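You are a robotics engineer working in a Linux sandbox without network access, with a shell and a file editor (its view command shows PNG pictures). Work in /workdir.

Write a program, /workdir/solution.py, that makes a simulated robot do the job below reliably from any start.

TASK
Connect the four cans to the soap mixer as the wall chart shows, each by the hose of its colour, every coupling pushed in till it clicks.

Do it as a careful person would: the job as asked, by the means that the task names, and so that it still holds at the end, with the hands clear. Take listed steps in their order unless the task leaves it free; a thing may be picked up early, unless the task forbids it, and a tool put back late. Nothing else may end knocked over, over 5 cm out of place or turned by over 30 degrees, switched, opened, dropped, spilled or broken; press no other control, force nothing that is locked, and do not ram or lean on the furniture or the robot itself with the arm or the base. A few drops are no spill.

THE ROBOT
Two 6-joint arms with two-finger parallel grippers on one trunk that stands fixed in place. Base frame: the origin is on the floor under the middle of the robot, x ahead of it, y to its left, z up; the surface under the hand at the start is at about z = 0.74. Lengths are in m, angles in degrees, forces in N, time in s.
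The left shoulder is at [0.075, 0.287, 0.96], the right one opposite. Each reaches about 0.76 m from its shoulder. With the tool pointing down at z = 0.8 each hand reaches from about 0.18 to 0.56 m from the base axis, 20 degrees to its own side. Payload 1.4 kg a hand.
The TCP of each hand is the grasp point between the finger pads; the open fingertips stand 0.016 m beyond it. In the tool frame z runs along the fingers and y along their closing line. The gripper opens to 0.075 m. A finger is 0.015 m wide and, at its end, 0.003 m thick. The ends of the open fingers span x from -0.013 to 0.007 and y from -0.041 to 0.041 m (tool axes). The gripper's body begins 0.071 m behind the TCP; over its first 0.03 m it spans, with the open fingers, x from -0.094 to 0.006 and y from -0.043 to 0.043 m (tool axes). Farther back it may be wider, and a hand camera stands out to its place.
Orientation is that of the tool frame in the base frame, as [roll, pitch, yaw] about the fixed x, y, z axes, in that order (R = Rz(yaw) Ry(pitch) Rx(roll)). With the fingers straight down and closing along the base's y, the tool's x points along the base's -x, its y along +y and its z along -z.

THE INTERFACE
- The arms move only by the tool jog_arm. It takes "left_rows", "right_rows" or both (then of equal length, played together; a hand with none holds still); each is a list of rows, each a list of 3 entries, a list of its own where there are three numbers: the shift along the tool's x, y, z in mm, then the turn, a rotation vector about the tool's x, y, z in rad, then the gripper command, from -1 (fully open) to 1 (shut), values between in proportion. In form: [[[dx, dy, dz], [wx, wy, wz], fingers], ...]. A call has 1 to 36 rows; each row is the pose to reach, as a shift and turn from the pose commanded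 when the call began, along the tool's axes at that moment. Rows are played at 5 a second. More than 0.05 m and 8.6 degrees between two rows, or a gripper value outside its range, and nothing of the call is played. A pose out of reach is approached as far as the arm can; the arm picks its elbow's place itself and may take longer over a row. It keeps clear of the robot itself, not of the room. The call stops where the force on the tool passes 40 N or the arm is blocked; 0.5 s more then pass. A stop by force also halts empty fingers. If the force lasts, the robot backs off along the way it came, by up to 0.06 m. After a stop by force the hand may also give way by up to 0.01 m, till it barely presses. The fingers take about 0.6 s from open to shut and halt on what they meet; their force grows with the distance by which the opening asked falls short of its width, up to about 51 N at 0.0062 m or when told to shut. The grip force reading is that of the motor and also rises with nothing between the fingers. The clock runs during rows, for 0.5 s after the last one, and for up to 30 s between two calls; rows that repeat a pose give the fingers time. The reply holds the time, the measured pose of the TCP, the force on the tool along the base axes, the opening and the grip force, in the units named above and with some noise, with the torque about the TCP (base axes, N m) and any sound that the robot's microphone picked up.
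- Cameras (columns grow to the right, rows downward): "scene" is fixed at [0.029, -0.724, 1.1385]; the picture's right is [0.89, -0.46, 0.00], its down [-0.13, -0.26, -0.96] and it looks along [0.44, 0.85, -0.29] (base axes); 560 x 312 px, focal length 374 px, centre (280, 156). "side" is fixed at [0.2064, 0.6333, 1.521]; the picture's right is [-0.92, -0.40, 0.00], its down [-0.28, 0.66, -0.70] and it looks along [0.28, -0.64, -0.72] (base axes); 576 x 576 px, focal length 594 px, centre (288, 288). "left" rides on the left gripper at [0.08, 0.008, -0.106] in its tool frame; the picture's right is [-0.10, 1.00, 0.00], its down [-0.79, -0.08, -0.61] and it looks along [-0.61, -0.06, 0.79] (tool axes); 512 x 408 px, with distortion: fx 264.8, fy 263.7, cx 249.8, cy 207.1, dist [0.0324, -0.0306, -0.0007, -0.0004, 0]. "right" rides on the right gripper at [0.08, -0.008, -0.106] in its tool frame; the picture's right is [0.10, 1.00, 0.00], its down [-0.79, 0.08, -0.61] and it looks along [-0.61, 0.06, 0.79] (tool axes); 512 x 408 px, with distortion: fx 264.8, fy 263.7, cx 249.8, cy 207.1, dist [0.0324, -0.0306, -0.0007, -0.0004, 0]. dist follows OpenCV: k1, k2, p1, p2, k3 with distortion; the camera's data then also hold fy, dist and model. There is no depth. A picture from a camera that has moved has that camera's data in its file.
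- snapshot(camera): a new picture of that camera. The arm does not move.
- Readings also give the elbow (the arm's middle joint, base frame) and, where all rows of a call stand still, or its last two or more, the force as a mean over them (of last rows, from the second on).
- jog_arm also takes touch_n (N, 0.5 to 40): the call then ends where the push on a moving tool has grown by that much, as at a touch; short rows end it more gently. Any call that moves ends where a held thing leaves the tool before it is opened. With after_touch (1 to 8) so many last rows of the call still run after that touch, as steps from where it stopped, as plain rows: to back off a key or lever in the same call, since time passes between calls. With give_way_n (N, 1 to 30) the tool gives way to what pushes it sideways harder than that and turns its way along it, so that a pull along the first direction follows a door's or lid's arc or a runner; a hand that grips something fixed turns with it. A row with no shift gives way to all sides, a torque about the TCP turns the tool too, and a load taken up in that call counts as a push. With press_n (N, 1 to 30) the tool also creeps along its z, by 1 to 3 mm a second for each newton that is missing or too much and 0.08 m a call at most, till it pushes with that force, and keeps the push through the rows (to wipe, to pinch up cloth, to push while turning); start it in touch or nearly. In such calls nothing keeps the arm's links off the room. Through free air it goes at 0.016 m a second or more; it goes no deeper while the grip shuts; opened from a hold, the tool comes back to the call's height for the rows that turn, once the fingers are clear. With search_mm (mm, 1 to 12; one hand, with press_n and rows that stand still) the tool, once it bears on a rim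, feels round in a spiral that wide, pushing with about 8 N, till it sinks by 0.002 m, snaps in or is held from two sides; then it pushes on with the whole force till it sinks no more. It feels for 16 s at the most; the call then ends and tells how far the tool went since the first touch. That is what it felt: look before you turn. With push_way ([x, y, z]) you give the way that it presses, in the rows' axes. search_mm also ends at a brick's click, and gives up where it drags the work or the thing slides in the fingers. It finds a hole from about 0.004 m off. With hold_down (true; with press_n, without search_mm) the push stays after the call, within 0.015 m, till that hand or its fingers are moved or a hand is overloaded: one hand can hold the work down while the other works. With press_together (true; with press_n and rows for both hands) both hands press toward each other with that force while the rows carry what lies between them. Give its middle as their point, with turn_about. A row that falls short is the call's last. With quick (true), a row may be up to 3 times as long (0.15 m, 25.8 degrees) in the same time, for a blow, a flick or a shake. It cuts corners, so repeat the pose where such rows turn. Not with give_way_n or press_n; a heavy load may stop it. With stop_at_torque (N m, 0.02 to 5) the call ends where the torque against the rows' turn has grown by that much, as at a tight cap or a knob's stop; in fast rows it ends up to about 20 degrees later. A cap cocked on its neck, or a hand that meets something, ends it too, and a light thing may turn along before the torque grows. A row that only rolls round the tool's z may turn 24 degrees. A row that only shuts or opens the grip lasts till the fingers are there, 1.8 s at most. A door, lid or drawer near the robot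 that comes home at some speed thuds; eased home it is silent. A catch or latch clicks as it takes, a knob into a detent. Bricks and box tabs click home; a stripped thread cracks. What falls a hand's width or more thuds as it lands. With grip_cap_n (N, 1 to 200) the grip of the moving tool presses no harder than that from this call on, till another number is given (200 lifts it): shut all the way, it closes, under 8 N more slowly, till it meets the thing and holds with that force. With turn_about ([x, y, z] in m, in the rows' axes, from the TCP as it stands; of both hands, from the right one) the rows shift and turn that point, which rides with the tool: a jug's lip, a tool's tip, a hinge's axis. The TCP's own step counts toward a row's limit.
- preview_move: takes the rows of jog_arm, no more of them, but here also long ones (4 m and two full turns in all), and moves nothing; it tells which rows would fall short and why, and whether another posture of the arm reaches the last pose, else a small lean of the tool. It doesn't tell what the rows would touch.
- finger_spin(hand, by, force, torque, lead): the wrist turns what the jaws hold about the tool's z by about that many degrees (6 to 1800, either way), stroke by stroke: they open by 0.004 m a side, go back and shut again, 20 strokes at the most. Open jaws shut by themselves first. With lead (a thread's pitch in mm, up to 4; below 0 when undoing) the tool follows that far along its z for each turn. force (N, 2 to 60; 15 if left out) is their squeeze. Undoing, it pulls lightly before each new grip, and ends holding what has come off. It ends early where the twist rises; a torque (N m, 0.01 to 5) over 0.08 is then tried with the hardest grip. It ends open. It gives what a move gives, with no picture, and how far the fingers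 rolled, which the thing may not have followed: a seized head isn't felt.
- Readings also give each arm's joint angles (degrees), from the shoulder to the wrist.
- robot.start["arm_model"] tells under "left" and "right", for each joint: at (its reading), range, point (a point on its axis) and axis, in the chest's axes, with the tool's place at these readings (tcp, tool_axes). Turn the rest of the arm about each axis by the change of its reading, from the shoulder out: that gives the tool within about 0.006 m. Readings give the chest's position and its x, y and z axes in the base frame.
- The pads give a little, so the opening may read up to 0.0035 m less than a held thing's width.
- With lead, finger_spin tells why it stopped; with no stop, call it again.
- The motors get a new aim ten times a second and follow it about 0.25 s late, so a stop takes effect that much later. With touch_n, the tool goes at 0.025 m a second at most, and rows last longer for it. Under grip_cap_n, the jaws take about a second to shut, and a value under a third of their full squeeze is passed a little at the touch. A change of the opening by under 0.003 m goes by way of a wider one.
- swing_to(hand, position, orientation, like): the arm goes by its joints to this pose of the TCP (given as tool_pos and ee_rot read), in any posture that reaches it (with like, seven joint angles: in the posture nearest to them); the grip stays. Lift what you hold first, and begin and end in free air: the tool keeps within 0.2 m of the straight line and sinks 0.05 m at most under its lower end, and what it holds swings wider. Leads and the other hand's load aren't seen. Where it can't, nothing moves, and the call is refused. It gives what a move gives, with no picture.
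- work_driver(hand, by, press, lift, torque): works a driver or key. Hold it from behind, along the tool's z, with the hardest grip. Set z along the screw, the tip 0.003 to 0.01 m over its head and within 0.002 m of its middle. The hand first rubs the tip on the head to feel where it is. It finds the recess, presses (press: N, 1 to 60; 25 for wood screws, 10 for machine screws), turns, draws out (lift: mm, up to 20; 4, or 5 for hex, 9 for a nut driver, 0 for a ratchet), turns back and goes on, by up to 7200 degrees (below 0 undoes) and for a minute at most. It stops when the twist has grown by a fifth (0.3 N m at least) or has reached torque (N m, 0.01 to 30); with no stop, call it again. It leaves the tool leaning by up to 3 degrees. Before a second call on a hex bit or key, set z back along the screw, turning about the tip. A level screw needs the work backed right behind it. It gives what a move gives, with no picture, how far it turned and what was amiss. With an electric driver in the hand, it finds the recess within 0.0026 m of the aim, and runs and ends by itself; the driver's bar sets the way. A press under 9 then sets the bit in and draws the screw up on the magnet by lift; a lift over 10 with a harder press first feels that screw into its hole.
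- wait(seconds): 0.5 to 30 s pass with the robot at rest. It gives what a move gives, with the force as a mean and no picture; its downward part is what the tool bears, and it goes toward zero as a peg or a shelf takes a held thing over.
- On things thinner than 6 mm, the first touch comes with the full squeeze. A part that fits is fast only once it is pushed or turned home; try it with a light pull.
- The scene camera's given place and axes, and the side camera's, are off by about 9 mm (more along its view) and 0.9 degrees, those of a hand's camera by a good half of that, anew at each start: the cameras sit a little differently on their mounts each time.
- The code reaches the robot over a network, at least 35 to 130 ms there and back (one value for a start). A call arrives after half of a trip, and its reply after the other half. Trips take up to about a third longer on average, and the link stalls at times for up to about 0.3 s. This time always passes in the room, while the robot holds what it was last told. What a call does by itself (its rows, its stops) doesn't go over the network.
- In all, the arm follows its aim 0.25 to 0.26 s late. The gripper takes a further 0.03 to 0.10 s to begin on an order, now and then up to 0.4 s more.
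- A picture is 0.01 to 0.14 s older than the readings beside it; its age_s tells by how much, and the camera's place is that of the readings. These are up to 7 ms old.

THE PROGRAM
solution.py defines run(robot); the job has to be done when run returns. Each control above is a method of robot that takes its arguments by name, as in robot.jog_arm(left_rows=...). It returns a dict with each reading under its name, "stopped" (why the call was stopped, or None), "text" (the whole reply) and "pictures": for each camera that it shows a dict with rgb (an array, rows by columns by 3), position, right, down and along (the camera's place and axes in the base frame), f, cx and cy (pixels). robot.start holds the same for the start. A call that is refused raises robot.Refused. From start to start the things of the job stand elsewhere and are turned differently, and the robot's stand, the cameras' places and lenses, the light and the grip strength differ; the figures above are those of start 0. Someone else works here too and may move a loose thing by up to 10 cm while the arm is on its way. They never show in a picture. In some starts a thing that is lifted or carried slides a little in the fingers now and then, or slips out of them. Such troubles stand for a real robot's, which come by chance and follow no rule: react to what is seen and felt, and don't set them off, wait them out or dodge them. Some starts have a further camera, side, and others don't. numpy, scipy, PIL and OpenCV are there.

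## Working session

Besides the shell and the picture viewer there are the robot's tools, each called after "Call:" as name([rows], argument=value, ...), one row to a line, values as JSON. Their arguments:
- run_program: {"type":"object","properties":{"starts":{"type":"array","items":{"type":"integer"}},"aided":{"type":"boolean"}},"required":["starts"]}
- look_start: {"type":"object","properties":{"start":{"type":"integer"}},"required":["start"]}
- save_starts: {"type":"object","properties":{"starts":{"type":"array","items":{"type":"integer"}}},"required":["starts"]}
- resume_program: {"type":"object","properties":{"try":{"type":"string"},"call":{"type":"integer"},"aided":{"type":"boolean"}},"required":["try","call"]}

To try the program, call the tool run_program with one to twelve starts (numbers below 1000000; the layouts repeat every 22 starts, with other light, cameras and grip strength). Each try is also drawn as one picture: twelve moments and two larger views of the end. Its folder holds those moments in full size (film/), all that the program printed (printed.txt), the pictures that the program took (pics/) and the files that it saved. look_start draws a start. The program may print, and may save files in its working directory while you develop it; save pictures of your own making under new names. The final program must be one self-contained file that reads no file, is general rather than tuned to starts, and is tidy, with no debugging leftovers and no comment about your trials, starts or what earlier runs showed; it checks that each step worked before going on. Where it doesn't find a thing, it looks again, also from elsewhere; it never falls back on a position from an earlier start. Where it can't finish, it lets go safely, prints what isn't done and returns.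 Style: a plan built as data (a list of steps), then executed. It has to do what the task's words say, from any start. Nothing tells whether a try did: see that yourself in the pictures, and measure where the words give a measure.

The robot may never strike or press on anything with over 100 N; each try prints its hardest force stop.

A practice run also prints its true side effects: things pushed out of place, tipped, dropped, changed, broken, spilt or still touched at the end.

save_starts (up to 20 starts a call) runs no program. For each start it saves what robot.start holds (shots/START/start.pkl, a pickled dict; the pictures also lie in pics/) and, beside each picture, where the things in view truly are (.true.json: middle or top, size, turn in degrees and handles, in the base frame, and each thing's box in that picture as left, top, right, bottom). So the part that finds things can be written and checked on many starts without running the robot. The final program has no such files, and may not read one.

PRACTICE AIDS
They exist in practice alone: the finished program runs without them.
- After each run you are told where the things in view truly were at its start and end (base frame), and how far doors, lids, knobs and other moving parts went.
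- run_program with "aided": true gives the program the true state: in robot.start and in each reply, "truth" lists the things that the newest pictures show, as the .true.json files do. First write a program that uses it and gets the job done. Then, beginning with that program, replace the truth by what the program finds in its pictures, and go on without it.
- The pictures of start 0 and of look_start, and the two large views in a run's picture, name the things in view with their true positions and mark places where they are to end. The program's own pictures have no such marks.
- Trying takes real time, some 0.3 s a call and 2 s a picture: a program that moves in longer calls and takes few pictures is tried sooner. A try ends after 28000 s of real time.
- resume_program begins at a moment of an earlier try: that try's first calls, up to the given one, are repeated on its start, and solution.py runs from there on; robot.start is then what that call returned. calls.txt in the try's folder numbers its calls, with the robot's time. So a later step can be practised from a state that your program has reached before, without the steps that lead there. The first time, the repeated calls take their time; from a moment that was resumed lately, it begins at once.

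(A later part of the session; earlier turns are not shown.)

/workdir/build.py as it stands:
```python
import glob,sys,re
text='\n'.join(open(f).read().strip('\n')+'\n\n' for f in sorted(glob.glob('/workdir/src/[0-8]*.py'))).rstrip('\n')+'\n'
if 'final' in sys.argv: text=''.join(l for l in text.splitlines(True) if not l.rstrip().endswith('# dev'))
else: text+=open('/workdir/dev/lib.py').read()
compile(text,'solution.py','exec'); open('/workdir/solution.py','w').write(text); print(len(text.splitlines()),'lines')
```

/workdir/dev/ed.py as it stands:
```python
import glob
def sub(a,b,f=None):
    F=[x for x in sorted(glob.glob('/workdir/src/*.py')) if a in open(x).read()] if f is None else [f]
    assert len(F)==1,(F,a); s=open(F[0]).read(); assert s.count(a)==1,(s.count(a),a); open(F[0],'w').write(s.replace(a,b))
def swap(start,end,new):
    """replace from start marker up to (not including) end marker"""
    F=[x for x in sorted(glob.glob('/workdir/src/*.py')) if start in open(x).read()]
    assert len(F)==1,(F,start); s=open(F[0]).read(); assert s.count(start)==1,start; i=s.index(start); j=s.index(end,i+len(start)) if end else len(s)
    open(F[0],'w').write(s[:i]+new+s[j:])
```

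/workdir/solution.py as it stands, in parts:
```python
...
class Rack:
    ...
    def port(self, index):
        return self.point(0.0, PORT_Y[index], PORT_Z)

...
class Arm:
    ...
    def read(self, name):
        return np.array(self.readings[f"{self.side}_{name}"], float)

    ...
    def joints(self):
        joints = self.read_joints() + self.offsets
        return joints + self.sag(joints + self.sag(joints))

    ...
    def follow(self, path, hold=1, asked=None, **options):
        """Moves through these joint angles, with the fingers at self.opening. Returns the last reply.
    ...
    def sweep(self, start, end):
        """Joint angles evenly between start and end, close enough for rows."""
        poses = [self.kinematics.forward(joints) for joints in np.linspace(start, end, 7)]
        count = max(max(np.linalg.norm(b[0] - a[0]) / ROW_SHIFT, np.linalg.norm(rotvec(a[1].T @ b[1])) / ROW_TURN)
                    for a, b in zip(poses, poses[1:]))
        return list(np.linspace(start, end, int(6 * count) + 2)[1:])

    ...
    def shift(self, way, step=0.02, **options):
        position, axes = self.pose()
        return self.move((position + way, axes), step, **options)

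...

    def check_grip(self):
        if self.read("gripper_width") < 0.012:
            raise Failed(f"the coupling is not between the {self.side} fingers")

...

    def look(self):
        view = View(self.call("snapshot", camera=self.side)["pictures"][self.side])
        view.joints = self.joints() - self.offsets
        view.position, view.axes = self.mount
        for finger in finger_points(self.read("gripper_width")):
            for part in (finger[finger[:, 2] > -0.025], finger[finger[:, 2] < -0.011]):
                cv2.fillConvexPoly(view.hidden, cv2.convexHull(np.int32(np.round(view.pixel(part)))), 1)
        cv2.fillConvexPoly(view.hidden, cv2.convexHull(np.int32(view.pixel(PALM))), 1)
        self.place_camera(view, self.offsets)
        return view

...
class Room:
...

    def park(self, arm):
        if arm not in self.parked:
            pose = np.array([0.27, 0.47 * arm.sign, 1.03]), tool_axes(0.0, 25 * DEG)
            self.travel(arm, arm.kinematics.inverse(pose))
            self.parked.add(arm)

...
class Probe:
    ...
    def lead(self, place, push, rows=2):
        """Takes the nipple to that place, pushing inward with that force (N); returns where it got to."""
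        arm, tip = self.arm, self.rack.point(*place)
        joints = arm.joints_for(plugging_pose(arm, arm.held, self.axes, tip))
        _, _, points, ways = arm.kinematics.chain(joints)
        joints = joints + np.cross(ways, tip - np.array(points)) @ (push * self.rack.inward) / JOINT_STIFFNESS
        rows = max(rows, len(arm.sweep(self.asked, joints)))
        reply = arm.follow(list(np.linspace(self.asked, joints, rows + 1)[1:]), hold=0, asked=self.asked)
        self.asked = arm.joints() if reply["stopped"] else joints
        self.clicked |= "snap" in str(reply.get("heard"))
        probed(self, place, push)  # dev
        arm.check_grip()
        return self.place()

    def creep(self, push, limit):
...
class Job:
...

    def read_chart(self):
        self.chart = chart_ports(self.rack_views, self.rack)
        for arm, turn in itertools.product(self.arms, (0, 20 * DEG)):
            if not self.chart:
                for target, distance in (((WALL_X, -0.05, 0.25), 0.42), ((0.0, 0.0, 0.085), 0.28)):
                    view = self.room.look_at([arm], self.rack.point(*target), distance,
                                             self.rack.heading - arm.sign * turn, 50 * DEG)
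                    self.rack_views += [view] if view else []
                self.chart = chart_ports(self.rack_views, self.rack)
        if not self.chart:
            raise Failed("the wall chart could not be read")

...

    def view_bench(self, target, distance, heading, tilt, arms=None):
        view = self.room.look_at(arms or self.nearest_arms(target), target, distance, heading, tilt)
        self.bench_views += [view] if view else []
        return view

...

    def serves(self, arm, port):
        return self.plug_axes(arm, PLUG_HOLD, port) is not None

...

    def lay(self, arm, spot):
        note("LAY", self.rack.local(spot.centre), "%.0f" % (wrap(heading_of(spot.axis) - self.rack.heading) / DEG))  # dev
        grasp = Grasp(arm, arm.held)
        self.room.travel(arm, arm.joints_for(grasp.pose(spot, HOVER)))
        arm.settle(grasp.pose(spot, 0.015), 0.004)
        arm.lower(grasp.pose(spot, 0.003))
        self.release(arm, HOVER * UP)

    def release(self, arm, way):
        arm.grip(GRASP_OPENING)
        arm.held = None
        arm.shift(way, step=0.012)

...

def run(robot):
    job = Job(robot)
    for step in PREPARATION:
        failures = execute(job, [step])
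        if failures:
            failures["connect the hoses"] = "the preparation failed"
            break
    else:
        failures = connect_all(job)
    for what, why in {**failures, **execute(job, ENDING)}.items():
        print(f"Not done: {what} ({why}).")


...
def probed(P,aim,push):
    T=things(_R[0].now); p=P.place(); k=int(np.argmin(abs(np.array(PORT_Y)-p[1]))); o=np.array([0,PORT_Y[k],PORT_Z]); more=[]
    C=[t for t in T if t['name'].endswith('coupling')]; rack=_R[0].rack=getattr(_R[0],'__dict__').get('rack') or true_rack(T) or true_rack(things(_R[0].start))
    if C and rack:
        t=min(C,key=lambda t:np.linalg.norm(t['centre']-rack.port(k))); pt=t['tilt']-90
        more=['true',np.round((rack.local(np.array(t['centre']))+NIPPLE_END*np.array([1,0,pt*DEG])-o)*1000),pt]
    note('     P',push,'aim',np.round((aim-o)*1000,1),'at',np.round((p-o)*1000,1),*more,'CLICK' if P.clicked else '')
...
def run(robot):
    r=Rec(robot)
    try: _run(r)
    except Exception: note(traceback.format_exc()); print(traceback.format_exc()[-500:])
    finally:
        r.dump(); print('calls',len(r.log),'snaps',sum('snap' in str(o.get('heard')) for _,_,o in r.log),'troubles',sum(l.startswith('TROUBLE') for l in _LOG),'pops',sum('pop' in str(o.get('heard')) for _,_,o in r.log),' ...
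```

```bash
cd /workdir/dev; cp -r ../src src_021; cat > e4.py <<'E'
from ed import *
sub('''    def check_grip(self):
        if self.read("gripper_width") < 0.012:
''','''    def holds_coupling(self):
        return self.read("gripper_width") > 0.012

    def check_grip(self):
        if not self.holds_coupling():
''')
sub('''        probed(self, place, push)  # dev
''','''        probed(self, place, push)  # dev
        if not arm.holds_coupling():
            arm.follow(arm.sweep(self.asked, arm.joints()), asked=self.asked)
''')
def doc(head,text,ind='        '): sub(head+'\n',head+'\n'+ind+'"""'+text+'"""\n')
doc('    def read_chart(self):',"Reads each colour's port from the wall chart, with further views where need be.")
doc('    def view_bench(self, target, distance, heading, tilt, arms=None):',"Takes and keeps a view of a place on the bench; None where no arm can.")
doc('    def serves(self, arm, port):',"Whether that arm can plug a coupling into that port.")
doc('    def lay(self, arm, spot):',"Lays the held coupling on the bench at that spot.")
doc('    def release(self, arm, way):',"Opens the fingers and takes them away by that shift.")
doc('    def park(self, arm):',"Folds an arm beside the trunk, out of the other one's way.")
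doc('    def look(self):',"A view from the hand's camera, with the gripper's own parts marked as hidden.")
doc('def run(robot):',"Finds the rack, reads the chart, connects the hoses and takes the hands away.",'    ')
E
python3 e4.py; cd ..; python3 build.py final; awk 'length>120{print NR": "length}' solution.py; grep -n -E "note\(|check\(|probed|truth|pickle|open\(|# dev|print\(" solution.py; grep -n "#" solution.py | cut -c1-130; python3 - <<'E'
import re
s=open('/workdir/solution.py').read()
print([s[m.end():m.end()+30] for m in re.finditer(r'\n{4,}',s)], len(re.findall(r'[ \t]+\n',s)))
E
tail -62 solution.py
```

```text
1620 lines
1620:        print(f"Not done: {what} ({why}).")
19:# Each hose's hue and its tolerance (degrees), least saturation, and least brightness as a share of the picture's.
23:# The rack's frame: x into the front faces, y to the left of the mixer's middle, z up from the bench.
29:# A coupling's outline as (place along its axis, radius), from its middle towards the nipple.
35:EDGE_BLOOM = 0.25  # pixels by which a coloured outline looks too wide
39:# A finger's outline as (x, z) in the tool frame and its thickness there.
52:# ---------------------------------------------------------------- geometry
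246:# ---------------------------------------------------------------- pictures
633:# ---------------------------------------------------------------- the arms
637:JOINT_STIFFNESS = np.array([250, 250, 250, 22, 22, 22])  # N m per rad
638:JOINT_SAG = np.array([0, 0.022, 0, 0.093, 0, 0])  # rad per m of the hand's lever
856:# ---------------------------------------------------------------- keeping clear
859:# Boxes (lowest corner, highest corner) in the rack's frame.
861:    ((0.0, -0.37, -FAR), (FAR, 0.37, 0.133)),  # the mixer
862:    ((0.0, 0.125, -FAR), (FAR, 0.37, 0.141)),  # the cans to its left
863:    ((0.0, -0.37, -FAR), (FAR, -0.125, 0.141)),  # the cans to its right
864:    ((0.02, -0.37, -FAR), (FAR, 0.37, 0.182)),  # their caps and handles
865:    ((-0.02, -0.385, -FAR), (FAR, 0.385, 0.02)),  # the tray
866:    ((WALL_X, -FAR, -FAR), (FAR, FAR, FAR)),  # the wall
867:    ((-FAR, 0.52, -FAR), (FAR, FAR, 0.12)),  # the workplace to the left
868:    ((-FAR, -FAR, -FAR), (FAR, -0.44, 0.03)),  # the workplace to the right, rising in steps
874:PORT_GAP = 0.005  # the least clearance while plugging
875:DETOURS = ((0.05, 0.05), (0.1, 0.0), (0.0, 0.08), (0.17, 0.05))  # up, and back from the rack
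1003:# ---------------------------------------------------------------- feeling for a port
1007:# Each push (N) with how much deeper it aims.
1010:MOST_FORCE = 28  # no harder push follows a force reading over this (N)
1079:# ---------------------------------------------------------------- the job
1084:SLANT = 2  # degrees by which a nipple points upward as it enters a port
1086:# Views of the rack for the left arm (mirrored for the right): target (x, y, z), distance, heading, tilt.
1130:    # ---- finding the rack
1176:    # ---- finding couplings
1242:    # ---- choosing how to take it
1323:    # ---- handling it
1563:# ---------------------------------------------------------------- the plan
1566:# A step is (what it does, action, arguments).
['def fit_held(view, colour, hel'] 0
        for arm in self.arms:
            self.room.park(arm)


# ---------------------------------------------------------------- the plan

ROUNDS = 3
# A step is (what it does, action, arguments).
PREPARATION = [("find the cans and the mixer", Job.find_rack, ()),
               ("read the wall chart", Job.read_chart, ()),
               ("look at the hoses", Job.order_hoses, ())]
INSPECTION = [("look whether all couplings are in place", Job.inspect, ())]
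ENDING = [("take the hands away", Job.clear_hands, ())]


def hose_steps(job):
    """A step for each coupling that is not yet plugged in."""
    steps = []
    for colour in job.order:
        can = next(port for port, can_colour in job.can_colours.items() if can_colour == colour)
        side = np.sign(PORT_Y[can])
        for name, port, end in (("its can", can, side), ("the mixer", job.chart[colour], -side)):
            if port not in job.room.plugged:
                steps.append((f"plug the {colour} hose into {name}", Job.connect, (colour, port, end)))
    return steps


def execute(job, plan):
    """Carries out the steps; returns why each one that failed did so."""
    failures = {}
    for what, action, arguments in plan:
        try:
            action(job, *arguments)
        except (Failed, job.robot.Refused) as failure:
            failures[what] = failure
            job.put_down()
    return failures


def connect_all(job):
    """Plugs in what is open and inspects it, round after round; returns what stays undone, and why."""
    failures = {}
    for _ in range(ROUNDS):
        failures = execute(job, hose_steps(job) + INSPECTION)
        failures = {**{what: "it is not seen in its port" for what, _, _ in hose_steps(job)}, **failures}
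        if not failures:
            break
    return failures


def run(robot):
    """Finds the rack, reads the chart, connects the hoses and takes the hands away."""
    job = Job(robot)
    for step in PREPARATION:
        failures = execute(job, [step])
        if failures:
            failures["connect the hoses"] = "the preparation failed"
            break
    else:
        failures = connect_all(job)
    for what, why in {**failures, **execute(job, ENDING)}.items():
        print(f"Not done: {what} ({why}).")
```

```bash
cd /workdir/dev; python3 -c "
from ed import *
sub('\n\n\n\ndef fit_held','\n\n\ndef fit_held')"; cd ..; python3 build.py final; cp solution.py dev/final_v1.py; md5sum solution.py
```

```text
1619 lines
3dcd0f4a1627dace70d384f081bfd4c3  solution.py
```

Call:
run_program(starts=[1006,1007,1008,1009,1010,1011,1020])

```text
start 1006: the program ran to its end; ended at 616 s after 410 calls; force stops 0; side effects: none; picture: runs/022_start1006/film.png
truly, at the start (base frame, m): yellow hose middle [0.395, 0.172, 0.746]; yellow coupling middle [0.431, 0.42, 0.749], turned -19.0 degrees; yellow coupling middle [0.315, -0.053, 0.755], turned 135.0 degrees; blue hose middle [0.465, 0.171, 0.744]; blue coupling middle [0.5, 0.425, 0.749], turned -8.0 degrees; blue coupling middle [0.431, -0.083, 0.749], turned 172.0 degrees; red hose middle [0.325, 0.124, 0.744]; red coupling middle [0.351, 0.379, 0.749], turned -6.0 degrees; red coupling middle [0.299, -0.131, 0.749], turned 174.0 degrees; green hose middle [0.388, 0.05, 0.746]; green coupling middle [0.441, 0.299, 0.749], turned -16.0 degrees; green coupling middle [0.345, -0.202, 0.749], turned 165.0 degrees; yoke middle [0.445, -0.365, 0.755], turned -90.0 degrees; mould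 side middle [0.455, -0.415, 0.768], turned 180.0 degrees; mould side middle [0.455, -0.465, 0.768], turned 0.0 degrees; scent can middle [0.587, -0.22, 0.83], turned -90.0 degrees
truly, at the end (base frame, m): yellow hose middle [0.418, 0.271, 0.764]; yellow coupling middle [0.532, 0.41, 0.794], turned -89.0 degrees; yellow coupling middle [0.532, 0.12, 0.794], turned -90.0 degrees; blue hose middle [0.414, 0.154, 0.764]; blue coupling middle [0.532, 0.28, 0.795], turned -88.0 degrees; blue coupling middle [0.532, 0.021, 0.795], turned -91.0 degrees; red hose middle [0.413, 0.048, 0.766]; red coupling middle [0.532, 0.17, 0.794], turned -90.0 degrees; red coupling middle [0.532, -0.09, 0.794], turned -90.0 degrees; green hose middle [0.42, -0.068, 0.764]; green coupling middle [0.532, 0.07, 0.795], turned -90.0 degrees; green coupling middle [0.532, -0.22, 0.795], turned -90.0 degrees; mould side middle [0.455, -0.465, 0.768], turned 0.0 degrees; filling spout middle [0.38, 0.677, 0.793], turned -90.0 degrees; mould side middle [0.455, -0.415, 0.768], turned 180.0 degrees; yoke middle [0.445, -0.365, 0.755], turned -90.0 degrees

start 1007: the program ran to its end; ended at 733 s after 469 calls; force stops 0; side effects: none; picture: runs/022_start1007/film.png
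truly, at the start (base frame, m): yellow hose middle [0.307, 0.049, 0.744]; yellow coupling middle [0.306, 0.306, 0.749], turned 0.0 degrees; yellow coupling middle [0.308, -0.208, 0.749], turned -180.0 degrees; blue hose middle [0.436, 0.052, 0.744]; blue coupling middle [0.449, 0.308, 0.749], turned -3.0 degrees; blue coupling middle [0.423, -0.204, 0.749], turned 178.0 degrees; red hose middle [0.247, 0.0, 0.744]; red coupling middle [0.252, 0.256, 0.749], turned -1.0 degrees; red coupling middle [0.241, -0.257, 0.749], turned 179.0 degrees; green hose middle [0.401, 0.14, 0.744]; green coupling middle [0.357, 0.393, 0.749], turned 10.0 degrees; green coupling middle [0.464, -0.109, 0.75], turned -156.0 degrees; scent can middle [0.537, -0.27, 0.83], turned -90.0 degrees; yoke middle [0.395, -0.415, 0.755], turned -90.0 degrees; mould side middle [0.405, -0.465, 0.768], turned 180.0 degrees; colour can middle [0.537, -0.14, 0.83], turned -90.0 degrees
truly, at the end (base frame, m): yellow hose middle [0.369, 0.223, 0.765]; yellow coupling middle [0.482, 0.36, 0.795], turned -90.0 degrees; yellow coupling middle [0.482, 0.07, 0.795], turned -91.0 degrees; blue hose middle [0.371, 0.089, 0.766]; blue coupling middle [0.481, 0.23, 0.795], turned -90.0 degrees; blue coupling middle [0.482, -0.03, 0.795], turned -90.0 degrees; red hose middle [0.363, -0.002, 0.766]; red coupling middle [0.482, 0.12, 0.795], turned -89.0 degrees; red coupling middle [0.482, -0.139, 0.795], turned -91.0 degrees; green hose middle [0.368, -0.124, 0.763]; green coupling middle [0.481, 0.02, 0.795], turned -90.0 degrees; green coupling middle [0.481, -0.27, 0.795], turned -89.0 degrees; filling spout middle [0.33, 0.627, 0.793], turned -90.0 degrees; mould side middle [0.405, -0.465, 0.768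], turned 180.0 degrees; mould side middle [0.405, -0.515, 0.768], turned 0.0 degrees; yoke middle [0.395, -0.415, 0.755], turned -90.0 degrees

start 1008: the program ran to its end; ended at 680 s after 442 calls; force stops 0; side effects: none; picture: runs/022_start1008/film.png
truly, at the start (base frame, m): yellow hose middle [0.356, 0.067, 0.745]; yellow coupling middle [0.35, 0.321, 0.749], turned 0.0 degrees; yellow coupling middle [0.316, -0.181, 0.749], turned 163.0 degrees; blue hose middle [0.453, 0.067, 0.744]; blue coupling middle [0.448, 0.323, 0.749], turned 1.0 degrees; blue coupling middle [0.457, -0.19, 0.749], turned -179.0 degrees; red hose middle [0.344, -0.053, 0.744]; red coupling middle [0.297, 0.197, 0.749], turned 10.0 degrees; red coupling middle [0.392, -0.302, 0.749], turned -174.0 degrees; green hose middle [0.404, 0.073, 0.744]; green coupling middle [0.403, 0.329, 0.749], turned 0.0 degrees; green coupling middle [0.405, -0.184, 0.749], turned -180.0 degrees; filling spout middle [0.38, 0.627, 0.793], turned -90.0 degrees; strainer lid middle [0.223, 0.645, 0.758], turned -90.0 degrees; filling spout middle [0.38, 0.675, 0.793], turned -90.0 degrees; valve cap middle [0.305, 0.67, 0.75], turned -90.0 degrees
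truly, at the end (base frame, m): yellow hose middle [0.418, 0.221, 0.765]; yellow coupling middle [0.532, 0.36, 0.794], turned -90.0 degrees; yellow coupling middle [0.532, 0.07, 0.794], turned -90.0 degrees; blue hose middle [0.419, 0.105, 0.763]; blue coupling middle [0.531, 0.23, 0.795], turned -90.0 degrees; blue coupling middle [0.532, -0.03, 0.795], turned -90.0 degrees; red hose middle [0.413, -0.002, 0.766]; red coupling middle [0.532, 0.12, 0.794], turned -90.0 degrees; red coupling middle [0.532, -0.14, 0.795], turned -90.0 degrees; green hose middle [0.419, -0.121, 0.765]; green coupling middle [0.532, 0.02, 0.795], turned -90.0 degrees; green coupling middle [0.532, -0.27, 0.795], turned -90.0 degrees; filling spout middle [0.38, 0.627, 0.793], turned -90.0 degrees; filling spout middle [0.38, 0.675, 0.793], turned -90.0 degrees; strainer lid middle [0.223, 0.645, 0.758], turned -90.0 degrees; mould side middle [0.455, -0.465, 0.768], turned 180.0 degrees

start 1009: the program ran to its end; ended at 617 s after 416 calls; force stops 0; side effects: none; picture: runs/022_start1009/film.png
truly, at the start (base frame, m): yellow hose middle [0.426, -0.054, 0.744]; yellow coupling middle [0.456, 0.197, 0.749], turned -15.0 degrees; yellow coupling middle [0.399, -0.306, 0.749], turned 170.0 degrees; blue hose middle [0.388, 0.135, 0.744]; blue coupling middle [0.427, 0.387, 0.749], turned -12.0 degrees; blue coupling middle [0.37, -0.121, 0.749], turned 175.0 degrees; red hose middle [0.253, 0.07, 0.744]; red coupling middle [0.23, 0.326, 0.749], turned 5.0 degrees; red coupling middle [0.278, -0.185, 0.749], turned -175.0 degrees; green hose middle [0.33, 0.091, 0.744]; green coupling middle [0.325, 0.347, 0.749], turned 1.0 degrees; green coupling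 middle [0.336, -0.166, 0.749], turned -179.0 degrees; water can middle [0.537, 0.23, 0.83], turned -90.0 degrees; colour can middle [0.537, -0.14, 0.83], turned -90.0 degrees; soap mixer middle [0.538, 0.045, 0.826], turned -90.0 degrees; soap base can middle [0.537, 0.36, 0.83], turned -90.0 degrees
truly, at the end (base frame, m): yellow hose middle [0.37, 0.228, 0.765]; yellow coupling middle [0.482, 0.36, 0.795], turned -90.0 degrees; yellow coupling middle [0.481, 0.07, 0.795], turned -91.0 degrees; blue hose middle [0.365, 0.109, 0.764]; blue coupling middle [0.482, 0.229, 0.795], turned -90.0 degrees; blue coupling middle [0.482, -0.03, 0.795], turned -90.0 degrees; red hose middle [0.363, -0.003, 0.766]; red coupling middle [0.482, 0.12, 0.795], turned -89.0 degrees; red coupling middle [0.482, -0.14, 0.795], turned -91.0 degrees; green hose middle [0.369, -0.119, 0.765]; green coupling middle [0.482, 0.02, 0.795], turned -90.0 degrees; green coupling middle [0.482, -0.27, 0.795], turned -90.0 degrees; filling spout middle [0.33, 0.627, 0.793], turned -90.0 degrees; mould side middle [0.405, -0.465, 0.768], turned 180.0 degrees; mould side middle [0.405, -0.515, 0.768], turned 0.0 degrees; yoke middle [0.395, -0.415, 0.755], turned -90.0 degrees

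start 1010: the program ran to its end; ended at 687 s after 424 calls; force stops 0; side effects: none; picture: runs/022_start1010/film.png
truly, at the start (base frame, m): yellow hose middle [0.352, 0.081, 0.744]; yellow coupling middle [0.343, 0.337, 0.749], turned 2.0 degrees; yellow coupling middle [0.361, -0.176, 0.749], turned -178.0 degrees; blue hose middle [0.47, -0.063, 0.744]; blue coupling middle [0.45, 0.193, 0.749], turned 4.0 degrees; blue coupling middle [0.49, -0.319, 0.749], turned -176.0 degrees; red hose middle [0.322, 0.008, 0.744]; red coupling middle [0.312, 0.265, 0.749], turned 2.0 degrees; red coupling middle [0.332, -0.248, 0.749], turned -178.0 degrees; green hose middle [0.482, 0.111, 0.744]; green coupling middle [0.488, 0.367, 0.749], turned -1.0 degrees; green coupling middle [0.474, -0.145, 0.75], turned 177.0 degrees; filling spout middle [0.38, 0.627, 0.793], turned -90.0 degrees; strainer lid middle [0.223, 0.645, 0.758], turned -90.0 degrees; filling spout middle [0.38, 0.675, 0.793], turned -90.0 degrees; valve cap middle [0.305, 0.67, 0.75], turned -90.0 degrees
truly, at the end (base frame, m): yellow hose middle [0.417, 0.222, 0.766]; yellow coupling middle [0.532, 0.36, 0.795], turned -90.0 degrees; yellow coupling middle [0.531, 0.07, 0.794], turned -90.0 degrees; blue hose middle [0.415, 0.108, 0.763]; blue coupling middle [0.532, 0.23, 0.795], turned -90.0 degrees; blue coupling middle [0.532, -0.03, 0.795], turned -90.0 degrees; red hose middle [0.413, -0.003, 0.766]; red coupling middle [0.532, 0.12, 0.794], turned -90.0 degrees; red coupling middle [0.532, -0.139, 0.794], turned -91.0 degrees; green hose middle [0.419, -0.118, 0.764]; green coupling middle [0.531, 0.02, 0.795], turned -90.0 degrees; green coupling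 middle [0.531, -0.27, 0.794], turned -91.0 degrees; filling spout middle [0.38, 0.627, 0.793], turned -90.0 degrees; mould side middle [0.455, -0.465, 0.768], turned 180.0 degrees; filling spout middle [0.38, 0.675, 0.793], turned -90.0 degrees; mould side middle [0.455, -0.515, 0.768], turned 0.0 degrees

start 1011: the program ran to its end; ended at 701 s after 480 calls; force stops 0; side effects: none; picture: runs/022_start1011/film.png
truly, at the start (base frame, m): yellow hose middle [0.301, -0.011, 0.744]; yellow coupling middle [0.298, 0.246, 0.749], turned 1.0 degrees; yellow coupling middle [0.304, -0.267, 0.749], turned -179.0 degrees; blue hose middle [0.443, -0.069, 0.744]; blue coupling middle [0.433, 0.187, 0.749], turned 2.0 degrees; blue coupling middle [0.452, -0.326, 0.749], turned -178.0 degrees; red hose middle [0.249, 0.038, 0.744]; red coupling middle [0.261, 0.294, 0.749], turned -3.0 degrees; red coupling middle [0.236, -0.219, 0.749], turned 177.0 degrees; green hose middle [0.336, 0.09, 0.744]; green coupling middle [0.318, 0.346, 0.749], turned 4.0 degrees; green coupling middle [0.354, -0.166, 0.749], turned -176.0 degrees; scent can middle [0.537, -0.27, 0.83], turned -90.0 degrees; yoke middle [0.395, -0.415, 0.755], turned -90.0 degrees; mould side middle [0.405, -0.465, 0.768], turned 180.0 degrees; colour can middle [0.537, -0.14, 0.83], turned -90.0 degrees
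truly, at the end (base frame, m): yellow hose middle [0.368, 0.223, 0.767]; yellow coupling middle [0.482, 0.36, 0.795], turned -90.0 degrees; yellow coupling middle [0.482, 0.07, 0.795], turned -91.0 degrees; blue hose middle [0.367, 0.107, 0.763]; blue coupling middle [0.482, 0.229, 0.795], turned -90.0 degrees; blue coupling middle [0.482, -0.03, 0.795], turned -89.0 degrees; red hose middle [0.363, -0.003, 0.766]; red coupling middle [0.482, 0.12, 0.795], turned -90.0 degrees; red coupling middle [0.481, -0.14, 0.794], turned -91.0 degrees; green hose middle [0.368, -0.122, 0.764]; green coupling middle [0.482, 0.02, 0.795], turned -91.0 degrees; green coupling middle [0.481, -0.27, 0.794], turned -90.0 degrees; mould side middle [0.405, -0.465, 0.768], turned 180.0 degrees; mould side middle [0.405, -0.515, 0.768], turned 0.0 degrees; yoke middle [0.395, -0.415, 0.755], turned -90.0 degrees; strainer lid middle [0.173, 0.645, 0.758], turned -90.0 degrees

start 1020: the program ran to its end; ended at 662 s after 465 calls; force stops 0; side effects: none; picture: runs/022_start1020/film.png
truly, at the start (base frame, m): yellow hose middle [0.387, -0.175, 0.744]; yellow coupling middle [0.573, 0.001, 0.749], turned -47.0 degrees; yellow coupling middle [0.201, -0.352, 0.749], turned 133.0 degrees; blue hose middle [0.519, -0.229, 0.744]; blue coupling middle [0.695, -0.043, 0.749], turned -44.0 degrees; blue coupling middle [0.342, -0.414, 0.749], turned 136.0 degrees; red hose middle [0.377, -0.121, 0.744]; red coupling middle [0.561, 0.058, 0.749], turned -46.0 degrees; red coupling middle [0.194, -0.3, 0.749], turned 134.0 degrees; green hose middle [0.403, -0.268, 0.744]; green coupling middle [0.585, -0.087, 0.749], turned -45.0 degrees; green coupling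 middle [0.221, -0.449, 0.749], turned 135.0 degrees; colour can middle [0.422, -0.479, 0.83], turned -135.0 degrees; scent can middle [0.33, -0.571, 0.83], turned -135.0 degrees; soap mixer middle [0.553, -0.348, 0.826], turned -135.0 degrees; yoke middle [0.127, -0.573, 0.755], turned -135.0 degrees
truly, at the end (base frame, m): yellow hose middle [0.557, -0.105, 0.769]; yellow coupling middle [0.736, -0.087, 0.795], turned -134.0 degrees; yellow coupling middle [0.532, -0.291, 0.794], turned -137.0 degrees; blue hose middle [0.474, -0.183, 0.765]; blue coupling middle [0.645, -0.179, 0.795], turned -135.0 degrees; blue coupling middle [0.461, -0.362, 0.795], turned -135.0 degrees; red hose middle [0.396, -0.258, 0.766]; red coupling middle [0.567, -0.256, 0.795], turned -135.0 degrees; red coupling middle [0.383, -0.439, 0.794], turned -135.0 degrees; green hose middle [0.319, -0.344, 0.764]; green coupling middle [0.496, -0.326, 0.795], turned -135.0 degrees; green coupling middle [0.292, -0.531, 0.795], turned -137.0 degrees; scent can middle [0.331, -0.572, 0.83], turned -135.0 degrees; colour can middle [0.423, -0.48, 0.83], turned -135.0 degrees; yoke middle [0.127, -0.573, 0.755], turned -135.0 degrees; mould side middle [0.099, -0.615, 0.768], turned 135.0 degrees
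```

```bash
cd /workdir; wc -c runs/022_*/printed.txt | tail -1; sed -n 60,63p runs/022_start1006/calls.txt; python3 - <<'E'
import glob,cv2,numpy as np
ims=[]
for s in (1006,1020):
    P=sorted(glob.glob('/workdir/runs/022_start%d/pics/*.png'%s)); P=[p for p in P if 'left' in p or 'right' in p]
    ims.append(np.hstack([cv2.imread(p)[::-1,::-1] for p in (P[4],P[-2])]))
cv2.imwrite('/workdir/view/a.png',np.vstack(ims))
E
```

```text
0 total
60 95.4 s jog_arm
61 95.5 s snapshot
62 96.5 s jog_arm
63 98.1 s jog_arm
```

View /workdir/view/a.png

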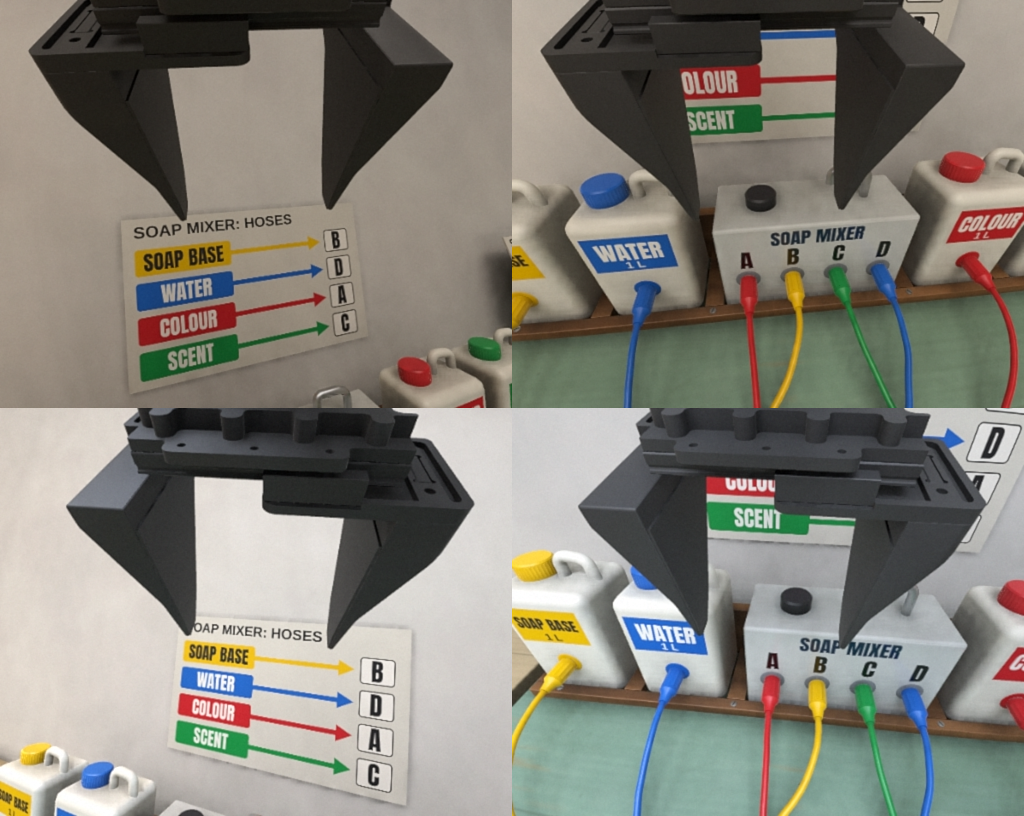

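View /workdir/runs/022_start1007/film.png

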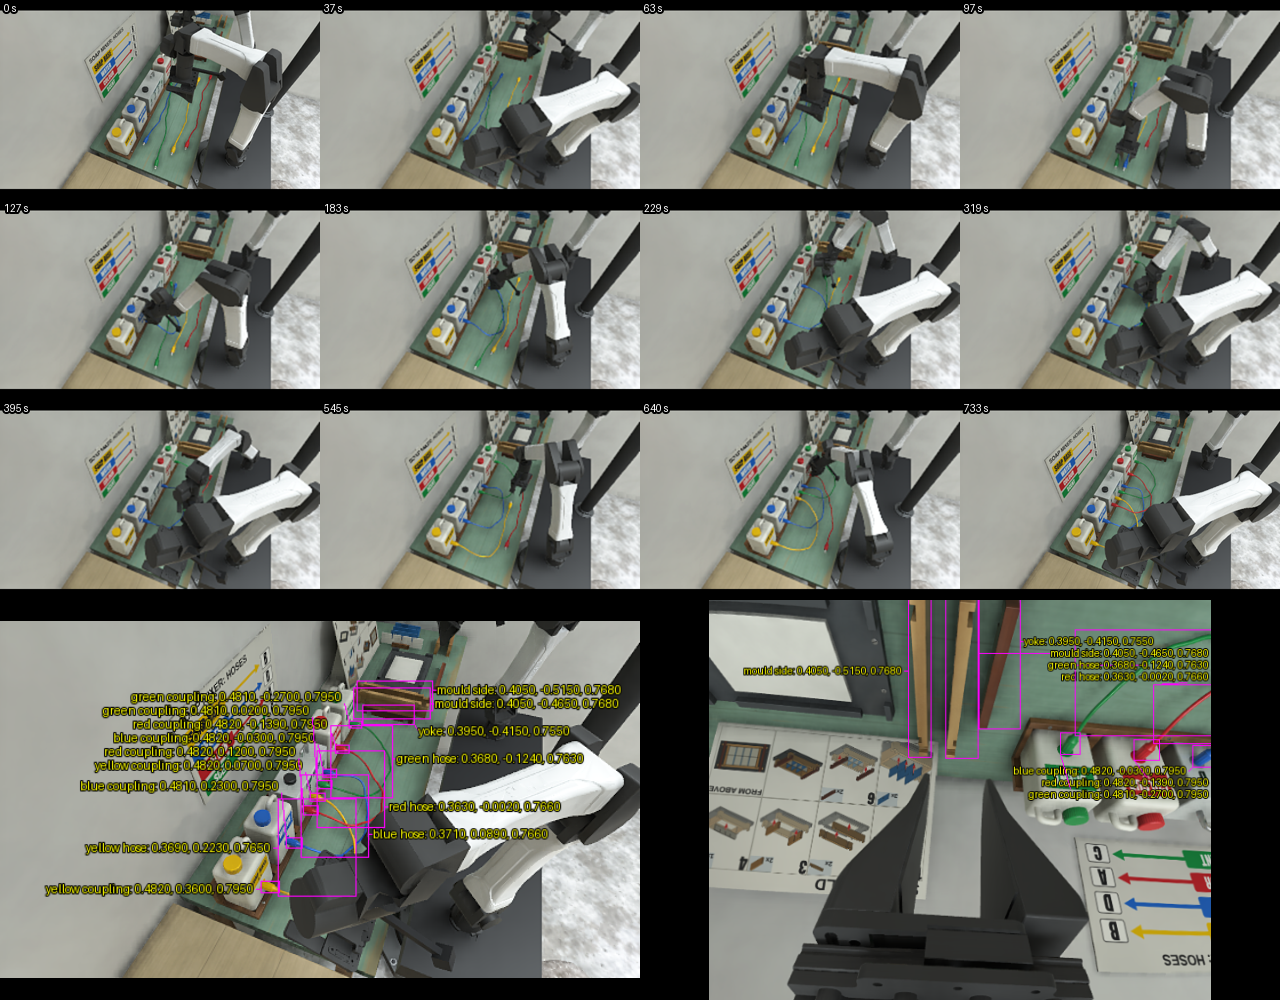

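Call:
run_program(starts=[1021,1022,1023,1024,1025,1026,1027])

```text
start 1021: the program ran to its end; ended at 892 s after 582 calls; force stops 0; side effects: none; picture: runs/023_start1021/film.png
truly, at the start (base frame, m): yellow hose middle [0.439, -0.093, 0.744]; yellow coupling middle [0.442, 0.164, 0.749], turned -1.0 degrees; yellow coupling middle [0.437, -0.349, 0.749], turned 179.0 degrees; blue hose middle [0.407, 0.05, 0.744]; blue coupling middle [0.391, 0.306, 0.749], turned 4.0 degrees; blue coupling middle [0.422, -0.206, 0.749], turned -176.0 degrees; red hose middle [0.233, -0.042, 0.744]; red coupling middle [0.225, 0.215, 0.749], turned 2.0 degrees; red coupling middle [0.242, -0.298, 0.749], turned -178.0 degrees; green hose middle [0.353, -0.084, 0.744]; green coupling middle [0.356, 0.172, 0.749], turned -1.0 degrees; green coupling middle [0.35, -0.341, 0.749], turned 179.0 degrees; colour can middle [0.537, -0.19, 0.83], turned -90.0 degrees; water can middle [0.537, 0.18, 0.83], turned -90.0 degrees; soap mixer middle [0.538, -0.005, 0.826], turned -90.0 degrees; scent can middle [0.537, -0.32, 0.83], turned -90.0 degrees
truly, at the end (base frame, m): yellow hose middle [0.373, 0.158, 0.764]; yellow coupling middle [0.481, 0.308, 0.795], turned -88.0 degrees; yellow coupling middle [0.482, 0.02, 0.795], turned -90.0 degrees; blue hose middle [0.366, 0.051, 0.764]; blue coupling middle [0.482, 0.18, 0.795], turned -89.0 degrees; blue coupling middle [0.482, -0.08, 0.795], turned -90.0 degrees; red hose middle [0.363, -0.053, 0.765]; red coupling middle [0.482, 0.07, 0.795], turned -90.0 degrees; red coupling middle [0.482, -0.189, 0.795], turned -91.0 degrees; green hose middle [0.369, -0.17, 0.764]; green coupling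 middle [0.482, -0.03, 0.794], turned -90.0 degrees; green coupling middle [0.482, -0.32, 0.795], turned -90.0 degrees; filling spout middle [0.33, 0.577, 0.793], turned -90.0 degrees; mould side middle [0.405, -0.515, 0.768], turned 180.0 degrees; yoke middle [0.395, -0.465, 0.755], turned -90.0 degrees; mould side middle [0.405, -0.565, 0.768], turned 0.0 degrees

start 1022: the program ran to its end; ended at 663 s after 445 calls; force stops 0; side effects: none; picture: runs/023_start1022/film.png
truly, at the start (base frame, m): yellow hose middle [0.366, 0.087, 0.744]; yellow coupling middle [0.363, 0.343, 0.749], turned 1.0 degrees; yellow coupling middle [0.369, -0.17, 0.749], turned -179.0 degrees; blue hose middle [0.476, -0.001, 0.744]; blue coupling middle [0.477, 0.256, 0.749], turned 0.0 degrees; blue coupling middle [0.476, -0.257, 0.749], turned 180.0 degrees; red hose middle [0.303, -0.031, 0.744]; red coupling middle [0.325, 0.224, 0.749], turned -5.0 degrees; red coupling middle [0.282, -0.287, 0.749], turned 175.0 degrees; green hose middle [0.417, -0.033, 0.744]; green coupling middle [0.403, 0.223, 0.749], turned 3.0 degrees; green coupling middle [0.431, -0.289, 0.749], turned -177.0 degrees; water can middle [0.587, 0.18, 0.83], turned -90.0 degrees; colour can middle [0.588, -0.19, 0.83], turned -90.0 degrees; soap mixer middle [0.588, -0.005, 0.826], turned -90.0 degrees; soap base can middle [0.587, 0.31, 0.83], turned -90.0 degrees
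truly, at the end (base frame, m): yellow hose middle [0.418, 0.173, 0.765]; yellow coupling middle [0.531, 0.31, 0.794], turned -90.0 degrees; yellow coupling middle [0.532, 0.021, 0.795], turned -90.0 degrees; blue hose middle [0.414, 0.057, 0.764]; blue coupling middle [0.532, 0.18, 0.794], turned -89.0 degrees; blue coupling middle [0.532, -0.08, 0.795], turned -90.0 degrees; red hose middle [0.412, -0.052, 0.766]; red coupling middle [0.532, 0.07, 0.795], turned -90.0 degrees; red coupling middle [0.531, -0.189, 0.794], turned -90.0 degrees; green hose middle [0.42, -0.169, 0.763]; green coupling middle [0.532, -0.03, 0.795], turned -90.0 degrees; green coupling middle [0.532, -0.32, 0.795], turned -90.0 degrees; filling spout middle [0.38, 0.577, 0.793], turned -90.0 degrees; filling spout middle [0.38, 0.625, 0.793], turned -90.0 degrees; strainer lid middle [0.223, 0.595, 0.758], turned -90.0 degrees; valve cap middle [0.305, 0.62, 0.75], turned -90.0 degrees

start 1023: the program ran to its end; ended at 668 s after 450 calls; force stops 0; side effects: none; picture: runs/023_start1023/film.png
truly, at the start (base frame, m): yellow hose middle [0.405, 0.024, 0.744]; yellow coupling middle [0.432, 0.279, 0.749], turned -6.0 degrees; yellow coupling middle [0.377, -0.231, 0.749], turned 174.0 degrees; blue hose middle [0.458, -0.145, 0.744]; blue coupling middle [0.432, 0.109, 0.749], turned 5.0 degrees; blue coupling middle [0.48, -0.4, 0.749], turned -175.0 degrees; red hose middle [0.31, -0.021, 0.744]; red coupling middle [0.312, 0.236, 0.749], turned 0.0 degrees; red coupling middle [0.308, -0.277, 0.749], turned 180.0 degrees; green hose middle [0.477, -0.074, 0.746]; green coupling middle [0.493, 0.175, 0.749], turned 19.0 degrees; green coupling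 middle [0.397, -0.317, 0.749], turned 162.0 degrees; filling spout middle [0.38, 0.527, 0.793], turned -90.0 degrees; soap base can middle [0.587, 0.26, 0.83], turned -90.0 degrees; filling spout middle [0.38, 0.575, 0.793], turned -90.0 degrees; colour can middle [0.587, -0.24, 0.83], turned -90.0 degrees
truly, at the end (base frame, m): yellow hose middle [0.418, 0.125, 0.766]; yellow coupling middle [0.532, 0.26, 0.794], turned -90.0 degrees; yellow coupling middle [0.532, -0.03, 0.795], turned -90.0 degrees; blue hose middle [0.414, 0.01, 0.763]; blue coupling middle [0.532, 0.129, 0.795], turned -89.0 degrees; blue coupling middle [0.532, -0.129, 0.795], turned -91.0 degrees; red hose middle [0.413, -0.103, 0.766]; red coupling middle [0.532, 0.02, 0.795], turned -90.0 degrees; red coupling middle [0.532, -0.24, 0.794], turned -90.0 degrees; green hose middle [0.419, -0.218, 0.765]; green coupling middle [0.532, -0.08, 0.795], turned -90.0 degrees; green coupling middle [0.532, -0.37, 0.794], turned -90.0 degrees; filling spout middle [0.38, 0.527, 0.793], turned -90.0 degrees; strainer lid middle [0.223, 0.545, 0.758], turned -90.0 degrees; filling spout middle [0.38, 0.623, 0.793], turned -90.0 degrees; valve cap middle [0.305, 0.57, 0.75], turned -90.0 degrees

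start 1024: the program ran to its end; ended at 702 s after 433 calls; force stops 0; side effects: none; picture: runs/023_start1024/film.png
truly, at the start (base frame, m): yellow hose middle [0.305, 0.188, 0.744]; yellow coupling middle [0.3, 0.444, 0.749], turned 1.0 degrees; yellow coupling middle [0.31, -0.069, 0.749], turned -179.0 degrees; blue hose middle [0.428, 0.237, 0.744]; blue coupling middle [0.427, 0.493, 0.749], turned 0.0 degrees; blue coupling middle [0.428, -0.02, 0.749], turned -180.0 degrees; red hose middle [0.253, 0.178, 0.744]; red coupling middle [0.233, 0.434, 0.749], turned 4.0 degrees; red coupling middle [0.273, -0.078, 0.749], turned -175.0 degrees; green hose middle [0.358, 0.221, 0.744]; green coupling middle [0.341, 0.477, 0.749], turned 4.0 degrees; green coupling middle [0.375, -0.035, 0.749], turned -176.0 degrees; yoke middle [0.395, -0.315, 0.755], turned -90.0 degrees; mould side middle [0.405, -0.365, 0.768], turned 180.0 degrees; mould side middle [0.405, -0.415, 0.768], turned 0.0 degrees; scent can middle [0.537, -0.17, 0.83], turned -90.0 degrees
truly, at the end (base frame, m): yellow hose middle [0.369, 0.323, 0.764]; yellow coupling middle [0.482, 0.46, 0.795], turned -90.0 degrees; yellow coupling middle [0.481, 0.17, 0.794], turned -90.0 degrees; blue hose middle [0.364, 0.209, 0.766]; blue coupling middle [0.482, 0.33, 0.795], turned -90.0 degrees; blue coupling middle [0.481, 0.07, 0.795], turned -90.0 degrees; red hose middle [0.363, 0.098, 0.766]; red coupling middle [0.482, 0.219, 0.795], turned -88.0 degrees; red coupling middle [0.482, -0.04, 0.794], turned -91.0 degrees; green hose middle [0.369, -0.018, 0.763]; green coupling middle [0.482, 0.12, 0.795], turned -90.0 degrees; green coupling middle [0.482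, -0.169, 0.794], turned -91.0 degrees; mould side middle [0.405, -0.415, 0.768], turned 0.0 degrees; mould side middle [0.405, -0.365, 0.768], turned 180.0 degrees; yoke middle [0.395, -0.315, 0.755], turned -90.0 degrees; soap base can middle [0.538, 0.46, 0.83], turned -90.0 degrees

start 1025: the program ran to its end; ended at 759 s after 500 calls; force stops 0; side effects: none; picture: runs/023_start1025/film.png
truly, at the start (base frame, m): yellow hose middle [0.291, -0.037, 0.744]; yellow coupling middle [0.269, 0.215, 0.749], turned -3.0 degrees; yellow coupling middle [0.296, -0.289, 0.749], turned 176.0 degrees; blue hose middle [0.425, 0.075, 0.744]; blue coupling middle [0.427, 0.332, 0.749], turned -3.0 degrees; blue coupling middle [0.423, -0.182, 0.749], turned 179.0 degrees; red hose middle [0.289, 0.072, 0.745]; red coupling middle [0.337, 0.324, 0.749], turned -7.0 degrees; red coupling middle [0.248, -0.181, 0.749], turned 180.0 degrees; green hose middle [0.393, -0.007, 0.746]; green coupling middle [0.452, 0.242, 0.749], turned -10.0 degrees; green coupling middle [0.344, -0.26, 0.749], turned 171.0 degrees; soap base can middle [0.537, 0.31, 0.83], turned -90.0 degrees; water can middle [0.537, 0.18, 0.83], turned -90.0 degrees; filling spout middle [0.33, 0.577, 0.793], turned -90.0 degrees; colour can middle [0.538, -0.19, 0.83], turned -90.0 degrees
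truly, at the end (base frame, m): yellow hose middle [0.366, 0.17, 0.767]; yellow coupling middle [0.481, 0.309, 0.794], turned -90.0 degrees; yellow coupling middle [0.481, 0.02, 0.794], turned -90.0 degrees; blue hose middle [0.365, 0.059, 0.763]; blue coupling middle [0.481, 0.18, 0.795], turned -90.0 degrees; blue coupling middle [0.482, -0.08, 0.794], turned -89.0 degrees; red hose middle [0.363, -0.053, 0.764]; red coupling middle [0.482, 0.07, 0.794], turned -89.0 degrees; red coupling middle [0.48, -0.189, 0.794], turned -91.0 degrees; green hose middle [0.368, -0.169, 0.764]; green coupling middle [0.481, -0.03, 0.794], turned -90.0 degrees; green coupling middle [0.482, -0.32, 0.794], turned -89.0 degrees; filling spout middle [0.33, 0.625, 0.793], turned -90.0 degrees; mould side middle [0.405, -0.515, 0.768], turned -180.0 degrees; yoke middle [0.395, -0.465, 0.755], turned -90.0 degrees; mould side middle [0.405, -0.565, 0.768], turned 0.0 degrees

start 1026: the program ran to its end; ended at 582 s after 382 calls; force stops 0; side effects: none; picture: runs/023_start1026/film.png
truly, at the start (base frame, m): yellow hose middle [0.389, 0.079, 0.744]; yellow coupling middle [0.336, 0.33, 0.749], turned 12.0 degrees; yellow coupling middle [0.453, -0.169, 0.749], turned -159.0 degrees; blue hose middle [0.425, -0.012, 0.744]; blue coupling middle [0.416, 0.245, 0.749], turned 2.0 degrees; blue coupling middle [0.432, -0.268, 0.749], turned -177.0 degrees; red hose middle [0.247, -0.086, 0.744]; red coupling middle [0.238, 0.171, 0.749], turned 2.0 degrees; red coupling middle [0.255, -0.342, 0.749], turned -178.0 degrees; green hose middle [0.339, -0.037, 0.744]; green coupling middle [0.341, 0.22, 0.749], turned 0.0 degrees; green coupling middle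 [0.338, -0.293, 0.749], turned 180.0 degrees; water can middle [0.537, 0.18, 0.83], turned -90.0 degrees; colour can middle [0.537, -0.19, 0.83], turned -90.0 degrees; soap mixer middle [0.538, -0.005, 0.826], turned -90.0 degrees; soap base can middle [0.537, 0.31, 0.83], turned -90.0 degrees
truly, at the end (base frame, m): yellow hose middle [0.371, 0.164, 0.766]; yellow coupling middle [0.482, 0.31, 0.794], turned -90.0 degrees; yellow coupling middle [0.482, 0.02, 0.795], turned -91.0 degrees; blue hose middle [0.38, 0.073, 0.76]; blue coupling middle [0.482, 0.18, 0.794], turned -90.0 degrees; blue coupling middle [0.482, -0.08, 0.795], turned -90.0 degrees; red hose middle [0.363, -0.054, 0.764]; red coupling middle [0.482, 0.07, 0.794], turned -89.0 degrees; red coupling middle [0.482, -0.189, 0.794], turned -91.0 degrees; green hose middle [0.369, -0.169, 0.764]; green coupling middle [0.482, -0.03, 0.795], turned -90.0 degrees; green coupling middle [0.482, -0.32, 0.795], turned -90.0 degrees; filling spout middle [0.33, 0.577, 0.793], turned -90.0 degrees; mould side middle [0.405, -0.515, 0.768], turned 180.0 degrees; yoke middle [0.395, -0.465, 0.755], turned -90.0 degrees; mould side middle [0.405, -0.565, 0.768], turned 0.0 degrees

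start 1027: the program ran to its end; ended at 860 s after 508 calls; force stops 0; side effects: none; picture: runs/023_start1027/film.png
truly, at the start (base frame, m): yellow hose middle [0.376, -0.143, 0.744]; yellow coupling middle [0.355, 0.113, 0.749], turned 11.0 degrees; yellow coupling middle [0.386, -0.399, 0.749], turned -178.0 degrees; blue hose middle [0.456, 0.003, 0.745]; blue coupling middle [0.453, 0.257, 0.749], turned 4.0 degrees; blue coupling middle [0.416, -0.247, 0.749], turned 172.0 degrees; red hose middle [0.258, -0.051, 0.744]; red coupling middle [0.243, 0.206, 0.749], turned 4.0 degrees; red coupling middle [0.274, -0.307, 0.749], turned -176.0 degrees; green hose middle [0.418, -0.111, 0.744]; green coupling middle [0.381, 0.143, 0.749], turned 9.0 degrees; green coupling middle [0.432, -0.365, 0.749], turned -180.0 degrees; soap base can middle [0.537, 0.26, 0.83], turned -90.0 degrees; filling spout middle [0.33, 0.527, 0.793], turned -90.0 degrees; colour can middle [0.538, -0.24, 0.83], turned -90.0 degrees; water can middle [0.537, 0.13, 0.83], turned -90.0 degrees
truly, at the end (base frame, m): yellow hose middle [0.368, 0.121, 0.765]; yellow coupling middle [0.482, 0.26, 0.794], turned -90.0 degrees; yellow coupling middle [0.482, -0.03, 0.794], turned -90.0 degrees; blue hose middle [0.364, 0.01, 0.765]; blue coupling middle [0.482, 0.13, 0.795], turned -89.0 degrees; blue coupling middle [0.482, -0.129, 0.795], turned -91.0 degrees; red hose middle [0.363, -0.103, 0.767]; red coupling middle [0.482, 0.02, 0.795], turned -89.0 degrees; red coupling middle [0.482, -0.24, 0.795], turned -90.0 degrees; green hose middle [0.37, -0.218, 0.764]; green coupling middle [0.482, -0.08, 0.795], turned -90.0 degrees; green coupling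 middle [0.482, -0.37, 0.795], turned -90.0 degrees; yoke middle [0.395, -0.515, 0.755], turned -90.0 degrees; mould side middle [0.405, -0.565, 0.768], turned -180.0 degrees; mould side middle [0.405, -0.615, 0.768], turned 0.0 degrees; scent can middle [0.539, -0.37, 0.83], turned -90.0 degrees
```

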